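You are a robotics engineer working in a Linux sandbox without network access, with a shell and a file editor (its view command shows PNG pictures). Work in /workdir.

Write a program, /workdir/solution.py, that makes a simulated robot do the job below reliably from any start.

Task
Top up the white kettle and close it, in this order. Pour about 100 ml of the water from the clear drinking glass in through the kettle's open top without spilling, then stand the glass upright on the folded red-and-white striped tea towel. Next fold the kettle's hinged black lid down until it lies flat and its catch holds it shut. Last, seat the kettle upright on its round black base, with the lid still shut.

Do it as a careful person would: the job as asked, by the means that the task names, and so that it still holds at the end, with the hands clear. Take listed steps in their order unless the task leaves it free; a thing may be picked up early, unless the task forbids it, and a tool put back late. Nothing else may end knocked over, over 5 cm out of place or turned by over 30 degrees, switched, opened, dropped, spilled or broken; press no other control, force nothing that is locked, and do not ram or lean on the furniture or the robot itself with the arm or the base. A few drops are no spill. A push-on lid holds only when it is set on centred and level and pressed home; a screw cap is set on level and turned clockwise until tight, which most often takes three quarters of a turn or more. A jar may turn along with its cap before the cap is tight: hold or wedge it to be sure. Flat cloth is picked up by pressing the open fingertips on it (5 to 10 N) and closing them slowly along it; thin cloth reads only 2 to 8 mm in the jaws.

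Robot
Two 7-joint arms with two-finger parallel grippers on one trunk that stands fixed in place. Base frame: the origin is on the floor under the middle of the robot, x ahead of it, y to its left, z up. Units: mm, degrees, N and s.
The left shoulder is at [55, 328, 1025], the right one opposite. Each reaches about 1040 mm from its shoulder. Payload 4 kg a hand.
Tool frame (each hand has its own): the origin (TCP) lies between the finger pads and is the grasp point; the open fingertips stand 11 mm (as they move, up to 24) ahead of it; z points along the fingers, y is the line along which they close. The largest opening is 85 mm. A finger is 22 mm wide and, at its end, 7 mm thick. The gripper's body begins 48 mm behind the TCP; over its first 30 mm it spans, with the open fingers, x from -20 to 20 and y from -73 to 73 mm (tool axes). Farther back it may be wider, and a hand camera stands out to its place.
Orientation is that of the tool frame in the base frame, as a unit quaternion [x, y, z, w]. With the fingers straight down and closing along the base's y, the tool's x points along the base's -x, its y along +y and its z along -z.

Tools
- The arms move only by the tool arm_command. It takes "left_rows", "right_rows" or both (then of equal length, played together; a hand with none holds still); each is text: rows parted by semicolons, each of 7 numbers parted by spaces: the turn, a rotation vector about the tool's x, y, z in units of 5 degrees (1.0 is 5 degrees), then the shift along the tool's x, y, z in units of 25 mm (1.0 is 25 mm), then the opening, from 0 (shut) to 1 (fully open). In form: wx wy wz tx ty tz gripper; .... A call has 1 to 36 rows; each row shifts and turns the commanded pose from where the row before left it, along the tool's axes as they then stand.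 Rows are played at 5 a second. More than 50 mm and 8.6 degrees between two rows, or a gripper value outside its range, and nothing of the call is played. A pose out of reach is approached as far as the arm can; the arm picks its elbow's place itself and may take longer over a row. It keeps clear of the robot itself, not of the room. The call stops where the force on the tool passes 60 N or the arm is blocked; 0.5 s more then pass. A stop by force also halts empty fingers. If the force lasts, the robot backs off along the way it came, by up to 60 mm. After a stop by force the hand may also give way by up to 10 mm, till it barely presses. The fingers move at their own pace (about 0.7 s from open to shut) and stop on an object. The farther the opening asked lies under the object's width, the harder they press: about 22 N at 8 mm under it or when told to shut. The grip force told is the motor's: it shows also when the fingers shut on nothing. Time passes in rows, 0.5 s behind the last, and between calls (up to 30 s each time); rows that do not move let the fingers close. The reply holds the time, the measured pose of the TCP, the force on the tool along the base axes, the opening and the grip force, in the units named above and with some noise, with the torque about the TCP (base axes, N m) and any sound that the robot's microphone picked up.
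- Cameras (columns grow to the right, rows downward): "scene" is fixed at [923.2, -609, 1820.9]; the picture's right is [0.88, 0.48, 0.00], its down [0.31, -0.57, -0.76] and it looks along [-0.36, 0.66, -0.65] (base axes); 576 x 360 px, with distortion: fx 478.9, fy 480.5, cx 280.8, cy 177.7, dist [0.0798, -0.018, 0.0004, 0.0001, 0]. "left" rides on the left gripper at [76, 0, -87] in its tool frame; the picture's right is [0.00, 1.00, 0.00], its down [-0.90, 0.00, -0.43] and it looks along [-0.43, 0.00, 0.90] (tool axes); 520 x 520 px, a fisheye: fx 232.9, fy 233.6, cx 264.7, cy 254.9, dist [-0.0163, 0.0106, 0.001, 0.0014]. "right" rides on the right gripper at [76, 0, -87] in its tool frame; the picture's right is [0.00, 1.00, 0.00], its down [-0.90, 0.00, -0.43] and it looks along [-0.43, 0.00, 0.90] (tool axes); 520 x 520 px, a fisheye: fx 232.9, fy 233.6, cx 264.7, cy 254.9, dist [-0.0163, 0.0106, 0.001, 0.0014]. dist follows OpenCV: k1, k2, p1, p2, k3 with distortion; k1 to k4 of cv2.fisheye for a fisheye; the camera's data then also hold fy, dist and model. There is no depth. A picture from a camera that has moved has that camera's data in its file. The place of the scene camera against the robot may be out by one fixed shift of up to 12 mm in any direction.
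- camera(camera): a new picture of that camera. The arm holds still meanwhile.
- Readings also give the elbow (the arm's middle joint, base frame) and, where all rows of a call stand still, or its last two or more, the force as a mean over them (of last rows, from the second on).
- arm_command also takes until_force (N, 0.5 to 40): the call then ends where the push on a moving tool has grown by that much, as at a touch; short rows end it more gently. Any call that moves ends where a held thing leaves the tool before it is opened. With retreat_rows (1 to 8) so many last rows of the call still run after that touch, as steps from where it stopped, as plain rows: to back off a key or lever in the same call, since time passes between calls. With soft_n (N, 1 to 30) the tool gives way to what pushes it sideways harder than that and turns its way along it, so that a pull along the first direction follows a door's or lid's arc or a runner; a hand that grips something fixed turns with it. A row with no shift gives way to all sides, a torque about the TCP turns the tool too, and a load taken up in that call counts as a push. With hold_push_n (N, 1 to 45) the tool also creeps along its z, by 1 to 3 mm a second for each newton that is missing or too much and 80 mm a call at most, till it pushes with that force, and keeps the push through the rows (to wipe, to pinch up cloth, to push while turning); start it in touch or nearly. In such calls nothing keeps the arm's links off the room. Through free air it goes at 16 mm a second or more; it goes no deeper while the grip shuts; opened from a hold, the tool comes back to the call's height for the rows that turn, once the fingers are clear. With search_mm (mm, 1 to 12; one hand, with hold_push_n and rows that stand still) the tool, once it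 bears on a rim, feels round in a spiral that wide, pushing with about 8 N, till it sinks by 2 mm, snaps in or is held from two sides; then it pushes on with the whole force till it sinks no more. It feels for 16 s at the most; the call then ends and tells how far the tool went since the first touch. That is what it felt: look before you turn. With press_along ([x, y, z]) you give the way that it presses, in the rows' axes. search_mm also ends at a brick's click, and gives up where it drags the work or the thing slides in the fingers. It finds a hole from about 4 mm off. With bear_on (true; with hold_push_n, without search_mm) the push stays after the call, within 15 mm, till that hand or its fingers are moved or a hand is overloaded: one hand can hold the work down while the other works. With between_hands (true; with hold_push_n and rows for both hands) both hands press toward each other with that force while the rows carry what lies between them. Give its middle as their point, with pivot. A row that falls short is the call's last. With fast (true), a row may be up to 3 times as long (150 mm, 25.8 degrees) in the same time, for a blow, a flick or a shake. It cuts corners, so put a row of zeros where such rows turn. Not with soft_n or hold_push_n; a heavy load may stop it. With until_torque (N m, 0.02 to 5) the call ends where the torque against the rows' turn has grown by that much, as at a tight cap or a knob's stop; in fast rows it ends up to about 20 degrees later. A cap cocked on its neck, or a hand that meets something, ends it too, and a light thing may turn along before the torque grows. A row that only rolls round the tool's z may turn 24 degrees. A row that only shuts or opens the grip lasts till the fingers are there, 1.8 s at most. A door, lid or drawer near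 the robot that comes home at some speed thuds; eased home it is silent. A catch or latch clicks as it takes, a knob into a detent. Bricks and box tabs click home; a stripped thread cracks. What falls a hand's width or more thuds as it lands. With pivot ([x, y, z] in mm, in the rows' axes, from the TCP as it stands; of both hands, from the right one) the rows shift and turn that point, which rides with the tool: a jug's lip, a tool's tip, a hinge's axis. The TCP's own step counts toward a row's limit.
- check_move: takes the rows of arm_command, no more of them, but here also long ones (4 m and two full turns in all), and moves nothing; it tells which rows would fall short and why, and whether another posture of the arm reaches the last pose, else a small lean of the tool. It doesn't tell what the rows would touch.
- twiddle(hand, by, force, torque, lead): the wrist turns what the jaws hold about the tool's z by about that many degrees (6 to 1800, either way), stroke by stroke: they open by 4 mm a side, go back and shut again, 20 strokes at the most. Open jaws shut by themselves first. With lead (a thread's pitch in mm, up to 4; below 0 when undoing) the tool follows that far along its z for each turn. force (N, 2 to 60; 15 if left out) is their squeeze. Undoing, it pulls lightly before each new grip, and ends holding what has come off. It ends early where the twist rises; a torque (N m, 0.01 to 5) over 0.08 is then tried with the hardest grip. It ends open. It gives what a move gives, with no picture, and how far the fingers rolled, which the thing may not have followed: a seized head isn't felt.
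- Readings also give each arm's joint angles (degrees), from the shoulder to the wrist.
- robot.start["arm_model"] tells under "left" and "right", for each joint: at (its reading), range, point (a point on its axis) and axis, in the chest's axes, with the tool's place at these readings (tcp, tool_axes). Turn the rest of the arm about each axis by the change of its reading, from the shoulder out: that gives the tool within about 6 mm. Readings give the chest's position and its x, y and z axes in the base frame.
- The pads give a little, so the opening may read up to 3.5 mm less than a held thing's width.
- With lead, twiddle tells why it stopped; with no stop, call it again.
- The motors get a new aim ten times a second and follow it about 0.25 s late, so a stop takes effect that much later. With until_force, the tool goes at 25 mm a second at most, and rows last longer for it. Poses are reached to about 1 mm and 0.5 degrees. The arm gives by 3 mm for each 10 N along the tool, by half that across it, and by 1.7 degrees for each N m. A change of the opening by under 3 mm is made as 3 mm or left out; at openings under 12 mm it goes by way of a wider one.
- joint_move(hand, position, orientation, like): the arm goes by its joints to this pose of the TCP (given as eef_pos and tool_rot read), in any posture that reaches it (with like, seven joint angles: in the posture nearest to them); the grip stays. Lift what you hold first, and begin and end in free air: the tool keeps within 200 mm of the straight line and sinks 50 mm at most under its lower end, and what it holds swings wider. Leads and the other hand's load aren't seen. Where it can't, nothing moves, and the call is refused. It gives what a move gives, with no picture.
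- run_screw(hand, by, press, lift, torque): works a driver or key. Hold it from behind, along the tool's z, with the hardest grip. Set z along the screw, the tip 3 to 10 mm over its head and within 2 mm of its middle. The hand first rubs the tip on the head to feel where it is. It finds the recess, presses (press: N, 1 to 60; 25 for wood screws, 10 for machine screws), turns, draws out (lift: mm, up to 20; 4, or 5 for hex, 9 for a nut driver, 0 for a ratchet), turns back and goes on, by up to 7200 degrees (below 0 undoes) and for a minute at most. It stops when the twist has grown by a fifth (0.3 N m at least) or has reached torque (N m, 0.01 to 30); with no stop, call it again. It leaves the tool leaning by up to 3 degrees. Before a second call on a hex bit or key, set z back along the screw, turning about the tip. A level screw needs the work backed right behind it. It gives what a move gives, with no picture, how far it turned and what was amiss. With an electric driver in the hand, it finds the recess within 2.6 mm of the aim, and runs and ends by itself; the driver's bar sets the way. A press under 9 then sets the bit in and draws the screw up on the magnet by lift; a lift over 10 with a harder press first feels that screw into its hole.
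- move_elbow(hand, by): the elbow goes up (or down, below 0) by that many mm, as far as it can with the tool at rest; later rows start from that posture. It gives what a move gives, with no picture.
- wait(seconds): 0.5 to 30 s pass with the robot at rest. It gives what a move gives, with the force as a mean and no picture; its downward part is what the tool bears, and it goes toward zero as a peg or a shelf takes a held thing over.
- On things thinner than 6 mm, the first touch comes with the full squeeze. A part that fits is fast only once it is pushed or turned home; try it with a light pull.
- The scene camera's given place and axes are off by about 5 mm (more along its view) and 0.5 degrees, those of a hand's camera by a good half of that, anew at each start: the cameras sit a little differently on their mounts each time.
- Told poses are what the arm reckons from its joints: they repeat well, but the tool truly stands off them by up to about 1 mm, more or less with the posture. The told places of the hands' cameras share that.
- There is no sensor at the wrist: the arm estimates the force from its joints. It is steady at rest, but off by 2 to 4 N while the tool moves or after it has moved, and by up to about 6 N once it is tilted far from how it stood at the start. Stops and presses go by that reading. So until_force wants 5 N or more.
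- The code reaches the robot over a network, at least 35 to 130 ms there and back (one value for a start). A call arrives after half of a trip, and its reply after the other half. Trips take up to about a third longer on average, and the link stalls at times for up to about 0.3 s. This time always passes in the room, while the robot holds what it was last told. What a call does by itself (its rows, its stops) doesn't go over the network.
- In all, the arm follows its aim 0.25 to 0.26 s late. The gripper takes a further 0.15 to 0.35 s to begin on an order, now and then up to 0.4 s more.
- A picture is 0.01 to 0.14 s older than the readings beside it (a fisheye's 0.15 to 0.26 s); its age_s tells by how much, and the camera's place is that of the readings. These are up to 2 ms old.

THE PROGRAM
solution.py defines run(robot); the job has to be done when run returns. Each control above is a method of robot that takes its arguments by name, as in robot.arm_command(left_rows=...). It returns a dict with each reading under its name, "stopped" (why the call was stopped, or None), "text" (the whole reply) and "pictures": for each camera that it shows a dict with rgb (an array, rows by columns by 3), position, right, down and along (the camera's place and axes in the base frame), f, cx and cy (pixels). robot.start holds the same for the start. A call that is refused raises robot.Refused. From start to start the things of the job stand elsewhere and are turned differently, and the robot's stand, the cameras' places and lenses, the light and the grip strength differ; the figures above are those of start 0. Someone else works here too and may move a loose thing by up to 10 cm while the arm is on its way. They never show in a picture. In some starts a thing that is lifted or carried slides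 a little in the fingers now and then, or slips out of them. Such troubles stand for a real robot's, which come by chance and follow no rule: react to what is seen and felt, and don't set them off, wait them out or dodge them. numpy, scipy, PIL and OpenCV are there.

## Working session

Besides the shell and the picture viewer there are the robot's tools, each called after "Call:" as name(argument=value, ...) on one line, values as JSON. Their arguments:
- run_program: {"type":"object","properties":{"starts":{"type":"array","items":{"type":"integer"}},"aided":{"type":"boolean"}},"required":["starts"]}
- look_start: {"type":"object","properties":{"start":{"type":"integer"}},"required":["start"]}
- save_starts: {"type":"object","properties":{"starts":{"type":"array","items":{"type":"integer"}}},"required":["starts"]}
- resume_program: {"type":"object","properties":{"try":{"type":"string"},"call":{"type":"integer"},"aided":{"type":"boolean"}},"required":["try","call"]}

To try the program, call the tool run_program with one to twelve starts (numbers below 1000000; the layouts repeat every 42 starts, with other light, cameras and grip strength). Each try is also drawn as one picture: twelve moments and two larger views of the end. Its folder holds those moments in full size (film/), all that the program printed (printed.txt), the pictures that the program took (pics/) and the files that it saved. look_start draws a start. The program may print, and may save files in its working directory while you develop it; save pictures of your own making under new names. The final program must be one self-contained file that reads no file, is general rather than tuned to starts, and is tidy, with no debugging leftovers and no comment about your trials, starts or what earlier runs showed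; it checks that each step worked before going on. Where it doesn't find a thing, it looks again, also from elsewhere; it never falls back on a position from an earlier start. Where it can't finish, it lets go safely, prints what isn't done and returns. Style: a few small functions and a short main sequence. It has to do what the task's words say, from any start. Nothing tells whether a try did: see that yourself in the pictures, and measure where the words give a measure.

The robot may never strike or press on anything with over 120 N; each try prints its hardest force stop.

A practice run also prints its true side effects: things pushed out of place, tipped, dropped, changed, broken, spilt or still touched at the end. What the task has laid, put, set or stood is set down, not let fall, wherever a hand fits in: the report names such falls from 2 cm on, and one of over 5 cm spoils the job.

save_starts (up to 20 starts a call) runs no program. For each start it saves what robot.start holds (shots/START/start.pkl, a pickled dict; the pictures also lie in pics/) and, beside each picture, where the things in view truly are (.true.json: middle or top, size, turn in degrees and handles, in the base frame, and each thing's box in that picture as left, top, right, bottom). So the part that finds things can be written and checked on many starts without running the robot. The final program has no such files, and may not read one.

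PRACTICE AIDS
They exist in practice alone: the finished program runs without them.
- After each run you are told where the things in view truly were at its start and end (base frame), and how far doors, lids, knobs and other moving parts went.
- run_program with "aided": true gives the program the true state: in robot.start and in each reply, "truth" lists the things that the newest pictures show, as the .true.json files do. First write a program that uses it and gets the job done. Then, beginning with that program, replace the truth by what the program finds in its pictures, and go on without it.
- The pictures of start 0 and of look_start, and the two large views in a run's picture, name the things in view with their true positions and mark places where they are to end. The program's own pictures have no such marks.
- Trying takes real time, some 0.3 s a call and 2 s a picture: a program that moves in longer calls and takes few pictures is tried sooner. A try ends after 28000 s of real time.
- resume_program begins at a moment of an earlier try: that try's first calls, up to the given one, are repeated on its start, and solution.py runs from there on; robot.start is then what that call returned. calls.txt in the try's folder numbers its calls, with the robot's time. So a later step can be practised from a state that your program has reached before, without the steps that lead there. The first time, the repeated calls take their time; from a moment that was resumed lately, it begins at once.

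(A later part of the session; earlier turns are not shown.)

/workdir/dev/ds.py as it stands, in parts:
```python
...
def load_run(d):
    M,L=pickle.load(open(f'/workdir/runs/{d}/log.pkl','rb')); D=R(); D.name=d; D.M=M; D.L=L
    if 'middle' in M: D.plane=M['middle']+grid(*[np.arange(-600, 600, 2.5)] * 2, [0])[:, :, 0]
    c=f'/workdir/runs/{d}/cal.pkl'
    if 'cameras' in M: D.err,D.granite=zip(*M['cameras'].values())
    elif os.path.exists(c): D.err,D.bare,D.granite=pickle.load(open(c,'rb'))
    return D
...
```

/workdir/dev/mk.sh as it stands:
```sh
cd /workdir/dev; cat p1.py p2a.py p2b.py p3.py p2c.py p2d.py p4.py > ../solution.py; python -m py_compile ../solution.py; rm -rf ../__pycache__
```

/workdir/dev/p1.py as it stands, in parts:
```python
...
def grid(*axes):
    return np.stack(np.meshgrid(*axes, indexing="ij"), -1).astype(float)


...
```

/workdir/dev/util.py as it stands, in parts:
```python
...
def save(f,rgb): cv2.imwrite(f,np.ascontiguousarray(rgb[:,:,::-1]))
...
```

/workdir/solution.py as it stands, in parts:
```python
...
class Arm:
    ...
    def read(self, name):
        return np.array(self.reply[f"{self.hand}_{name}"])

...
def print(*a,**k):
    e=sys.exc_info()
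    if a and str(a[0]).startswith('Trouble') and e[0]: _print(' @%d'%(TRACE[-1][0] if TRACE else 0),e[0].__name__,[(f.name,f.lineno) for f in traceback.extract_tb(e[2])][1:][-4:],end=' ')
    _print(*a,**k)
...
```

View /workdir/runs/084_start25235/film.png

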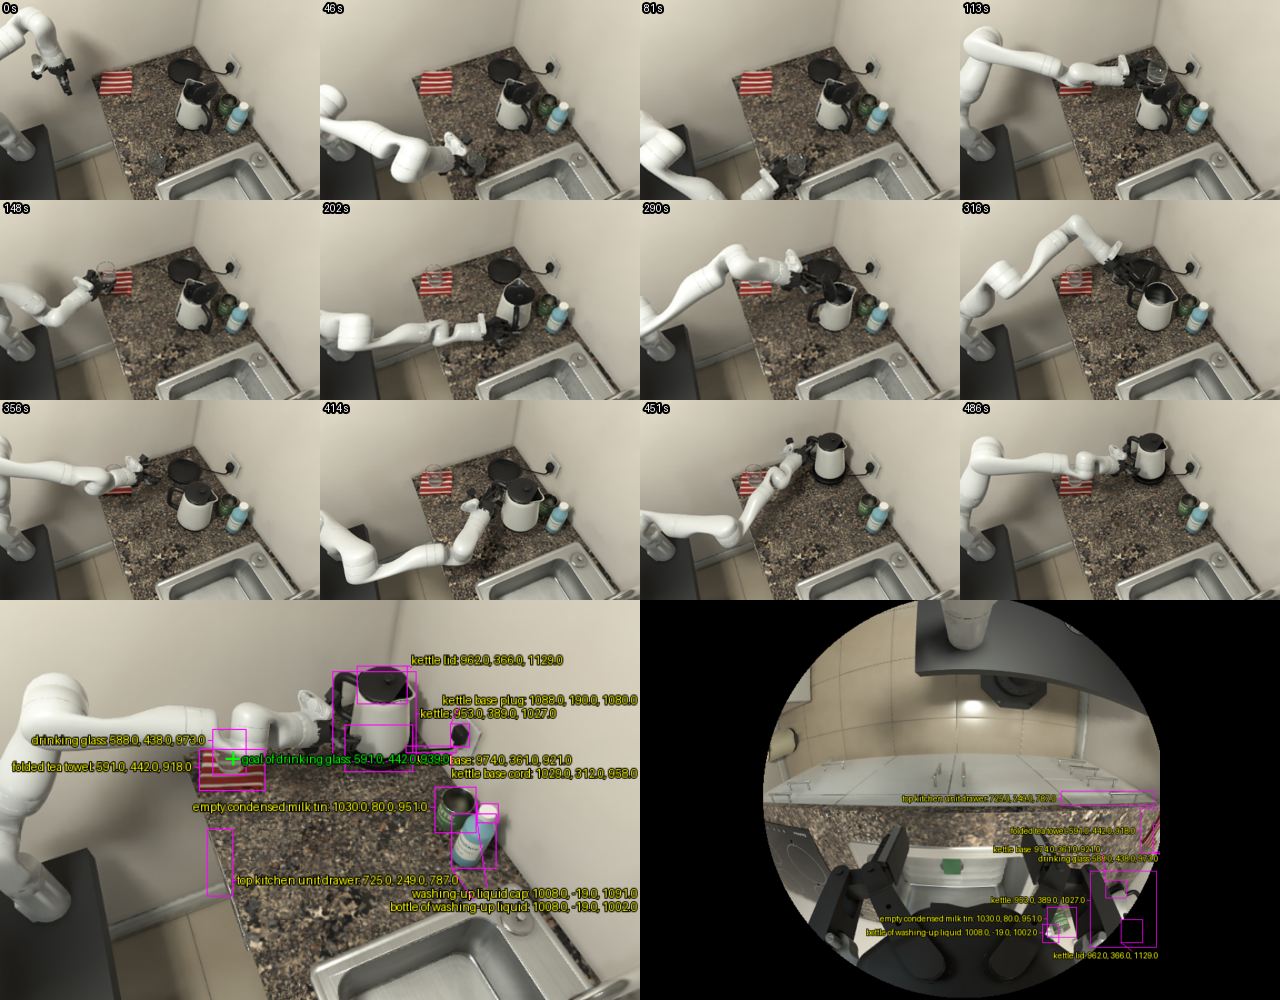

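```bash
cd /workdir/dev; cat pv.py; cat j12.py; cat fin.py; for r in 084_start25235 084_start25200 084_start25232 084_start25236; do echo $r; python j12.py $r 40 | grep -n "seat_kettle" | head -3; done
```

```text
from ds import *
D=load_run(sys.argv[1]); ims=[]
for a in sys.argv[3:]:
    p=D.L[int(a)]['pic']; im=np.clip(255*(p['rgb']/255.)**0.75,0,255).astype(np.uint8); s=int(sys.argv[2])
    im=cv2.resize(im,(s,s)) if im.shape[0]==520 else cv2.resize(im[:,108:468],(s,s)); cv2.putText(im,a,(2,14),0,0.5,(255,255,0),1); ims.append(im)
util.save('v.png',util.grid(ims,min(len(ims),1600//s)))
from ds import *
D=load_run(sys.argv[1])
for i,l in enumerate(D.L):
    if l['cam']!='scene' and 'after' in l and i>=int(sys.argv[2]):
        w=l['after'][0]; a=arm_at(D,l['last'])
        print(i,l.get('n'),[x for x in l['where'] if x not in('observe','run','attempt')][-3:], 'k',w['kettle'][:3,3],round(bearing(w['kettle'][:3,0])),'lid',l['after'][1],'tcp',a.pose[:3,3],a.joints.round())
import sys,glob,cv2,numpy as np
runs=sorted(sum([glob.glob('/workdir/runs/%s_*'%a) for a in sys.argv[1:]],[]))
T=[]
for r in runs:
    p=[f for f in sorted(glob.glob(r+'/pics/*.png')) if 'scene' not in f][-1]
    im=cv2.imread(p)[10:350,90:430]; im=cv2.resize(im,(300,300),interpolation=cv2.INTER_AREA)
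    cv2.putText(im,r[-5:],(4,16),0,0.55,(0,255,255),2); T.append(im)
while len(T)%4: T.append(np.zeros_like(T[0]))
cv2.imwrite('v.png',np.vstack([np.hstack(T[i:i+4]) for i in range(0,len(T),4)]))
084_start25235
10:58 251 ['seat_kettle', 'inspect', 'approach'] k [864.7  96.5 910. ] 134 lid 0 tcp [ 737.7  295.4 1089.7] [  17.   25.    1.   96.   82.   31. -101.]
13:64 291 ['seat_kettle', 'carry_kettle', 'hook_kettle'] k [ 853.7   47.8 1007.9] 126 lid 0 tcp [ 774.4  147.4 1125.9] [  62.   64.   63.   58. -146.  -56.   35.]
15:68 308 ['seat_kettle', 'carry_kettle', 'lower_kettle'] k [951.5 369.2 942.3] 125 lid 0 tcp [ 881.5  472.8 1065.4] [ 37.  73.  82.  74. -47.  10. -72.]
084_start25200
12:62 251 ['seat_kettle', 'inspect', 'approach'] k [796.1 139.4 910. ] 66 lid 0 tcp [ 810.7  341.6 1059.8] [ 12.  34.  29.  86. -80.  28.  78.]
15:68 285 ['seat_kettle', 'carry_kettle', 'hook_kettle'] k [ 746.5  125.9 1010.6] 59 lid 0 tcp [ 809.3  242.2 1125.4] [ -6.  34.  -3.  98.  41. -43. -78.]
17:72 299 ['seat_kettle', 'carry_kettle', 'lower_kettle'] k [941.8 319.2 942.8] 132 lid 0 tcp [ 861.3  410.3 1065.4] [  43.   74.   83.   71.  -11.   21. -111.]
084_start25232
1:40 149 ['seat_kettle', 'inspect', 'approach'] k [874.2 133.9 910. ] -96 lid 0 tcp [ 691.   255.3 1089.7] [ 24.  21.  -0. 102. -97. -37.  73.]
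4:46 177 ['seat_kettle', 'carry_kettle', 'hook_kettle'] k [ 875.   136.4 1007.3] -89 lid 0 tcp [ 874.    10.4 1126.4] [ 61.  66.  77.  74.  34. -16. -46.]
6:50 185 ['seat_kettle', 'carry_kettle', 'lower_kettle'] k [912.5 329.7 939.6] -94 lid 0 tcp [ 905.6  209.5 1064.9] [ 42.  62.  68.  84.  27. -35. -30.]
084_start25236
5:48 180 ['seat_kettle', 'inspect', 'approach'] k [ 624.1 -580.4  910. ] -165 lid 0 tcp [ 771.2 -365.4 1059.5] [  15.   41.   -3.   69. -118.  -61.   85.]
8:54 206 ['seat_kettle', 'carry_kettle', 'hook_kettle'] k [ 626.9 -577.7 1010.6] -157 lid 0 tcp [ 506.7 -623.9 1126.5] [  7.  24.   8. 118. -84. -73. -12.]
10:58 216 ['seat_kettle', 'carry_kettle', 'lower_kettle'] k [ 869.6 -487.5  942.8] -161 lid 0 tcp [ 752.3 -528.9 1064.5] [  20.   52.   23.   71. -108.  -63.   15.]
```

```bash
cd /workdir/dev; cat > k5.py <<'EOF'
from ds import *
ims=[]
for r,i in (('084_start25235',58),('084_start25200',62),('084_start25232',40),('084_start25236',48),('084_start25241',None),('083_start21012',None),('083_start21014',None),('083_start21022',None),('083_start21025',None),('082_start21008',None),('082_start21009',None),('082_start21010',None)):
    D=load_run(r)
    if i is None:
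        i=[k for k,l in enumerate(D.L) if l['cam']!='scene' and 'seat_kettle' in l['where'] and 'inspect' in l['where']][0]
    p=D.L[i]['pic']; im=np.clip(255*(p['rgb']/255.)**0.6,0,255).astype(np.uint8)
    im=cv2.resize(im[40:300,130:390],(390,390),interpolation=cv2.INTER_CUBIC); cv2.putText(im,r[-5:],(2,14),0,0.5,(255,255,0),1); ims.append(im)
util.save('v.png',util.grid(ims,4))
EOF
python k5.py
```

```text
(no output)
```

View /workdir/dev/v.png

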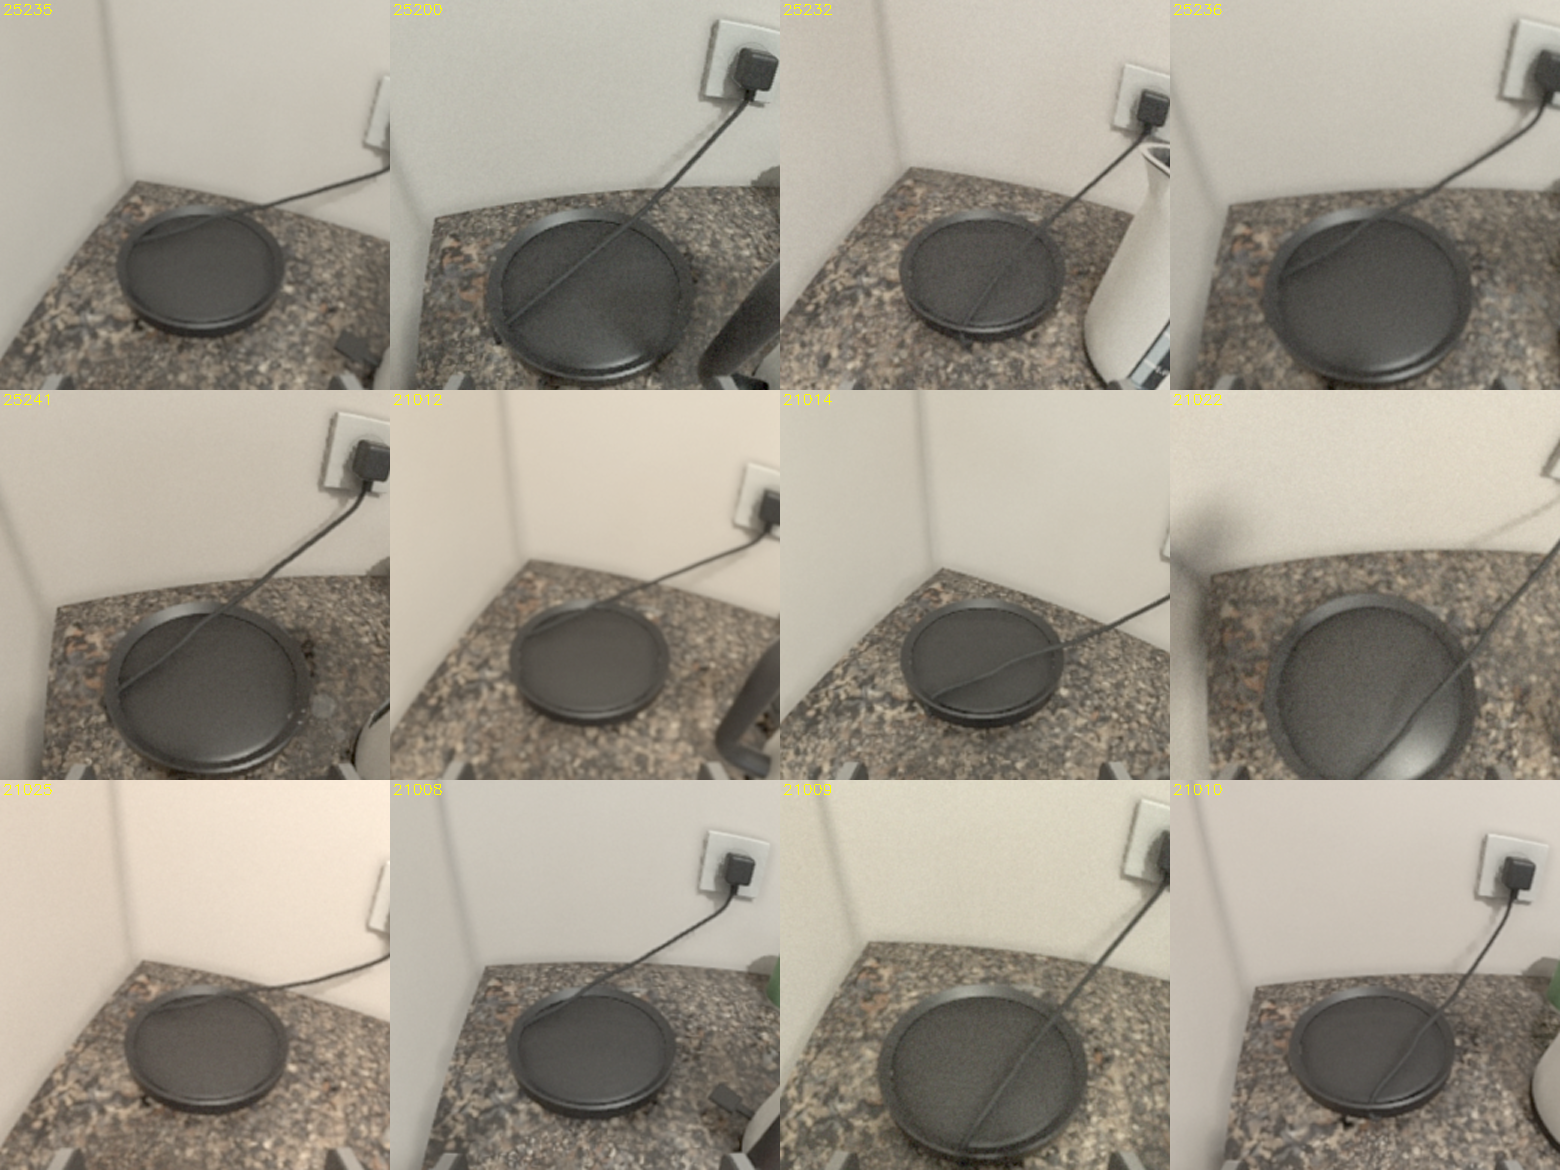

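```bash
cd /workdir/dev
for f in p1 p2a p2b p3 p2c p2d p4; do echo "== $f"; head -c 120 $f.py | cat -A | head -4; tail -n 2 $f.py | cat -A | cut -c1-80; done
sh mk.sh
python - <<'EOF'
import ast,collections,re
src=open('/workdir/solution.py').read()
t=ast.parse(src)
defs=[]
for n in ast.walk(t):
    if isinstance(n,(ast.FunctionDef,ast.ClassDef)): defs.append(n.name)
for n in t.body:
    if isinstance(n,ast.Assign):
        for x in ast.walk(n.targets[0]):
            if isinstance(x,ast.Name): defs.append(x.id)
    if isinstance(n,(ast.Import,ast.ImportFrom)):
        defs+= [a.asname or a.name for a in n.names]
print([d for d in defs if len(re.findall(r'\b'+d+r'\b',src))<2])
print(max(len(l) for l in src.splitlines()), sum(len(l)>120 for l in src.splitlines()))
print(sorted(((n.end_lineno-n.lineno+1,n.name) for n in ast.walk(t) if isinstance(n,ast.FunctionDef)),reverse=True)[:8])
print([l for l in src.splitlines() if 'print(' in l or 'open(' in l])
EOF
python -m pyflakes ../solution.py 2>&1 | head
```

```text
== p1
"""Top up the kettle from the glass, stand the glass on the towel, shut the lid, seat the kettle.$
$
Units are mm and degr                for name, learnt in self.cameras.items()]$
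$
== p2a
$
# ---------------------------------------------------------------- pictures$
$
FISHEYE_ANGLE = 1.09$
        return self.traits[..., 0] + 2 * self.traits[..., 1]$
$
== p2b
$
def worktop_middle(scene):$
    """The middle of the largest stretch of granite."""$
    plane = grid(np.arange(0, 1300,     within = (np.min(granite @ normals.T, 0) - 30 < tiles @ normals.T) & (tiles 
    return tiles[within.all(1) & (cKDTree(granite).query(tiles)[0] < 240)]$
== p3
$
# ---------------------------------------------------------------- the things$
$
GLASS_TOP, GLASS_RADIUS = 92.0, 39.0$
                    break$
    return stroke$
== p2c
$
# ---------------------------------------------------------------- finding the things$
# An edge is three rows: a point,            found.append((score, place))$
    return found$
== p2d
$
$
# ---------------------------------------------------------------- keeping track$
$
        world.lid_angle = read_lid(pictures, world)$
    return shown$
== p4
$
$
# ---------------------------------------------------------------- the steps$
$
        print(f"Trouble: {trouble}.")$
    print("Not done: " + ", ".join(STEPS[step] for step in to_do) + "." if to_do
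['run']
130 27
[(37, 'pour'), (29, 'route'), (25, 'take_glass'), (21, 'travel'), (19, 'arrange_kettle'), (18, 'survey'), (18, 'lower_kettle'), (18, 'let_go')]
['    print(f"About {poured:.0f} ml were poured.")', '            print(f"Trouble: {trouble}.")', '        print(f"Trouble: {trouble}.")', '    print("Not done: " + ", ".join(STEPS[step] for step in to_do) + "." if to_do else "All done.")']
python3.13: No module named pyflakes
```

```bash
cd /workdir/dev; echo >> p2b.py; echo >> p3.py; sh mk.sh; cp ../solution.py final_085.py; grep -n -B3 "^# -----" ../solution.py | cut -c1-60 | head -50
```

```text
30-    """None of the plans for a move is clear."""
31-
32-
33:# -------------------------------------------------------
--
132-    return np.column_stack([first + flips, second, np.un
133-
134-
135:# ------------------------------------------------------
--
314-                for name, learnt in self.cameras.items()
315-
316-
317:# ------------------------------------------------------
--
468-    return tiles[within.all(1) & (cKDTree(granite).query
469-
470-
471:# ------------------------------------------------------
--
541-        return other
542-
543-
544:# ------------------------------------------------------
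--
887-    return stroke
888-
889-
890:# ------------------------------------------------------
--
1066-    return found
1067-
1068-
1069:# -----------------------------------------------------
--
1226-    return shown
1227-
1228-
1229:# -----------------------------------------------------
```

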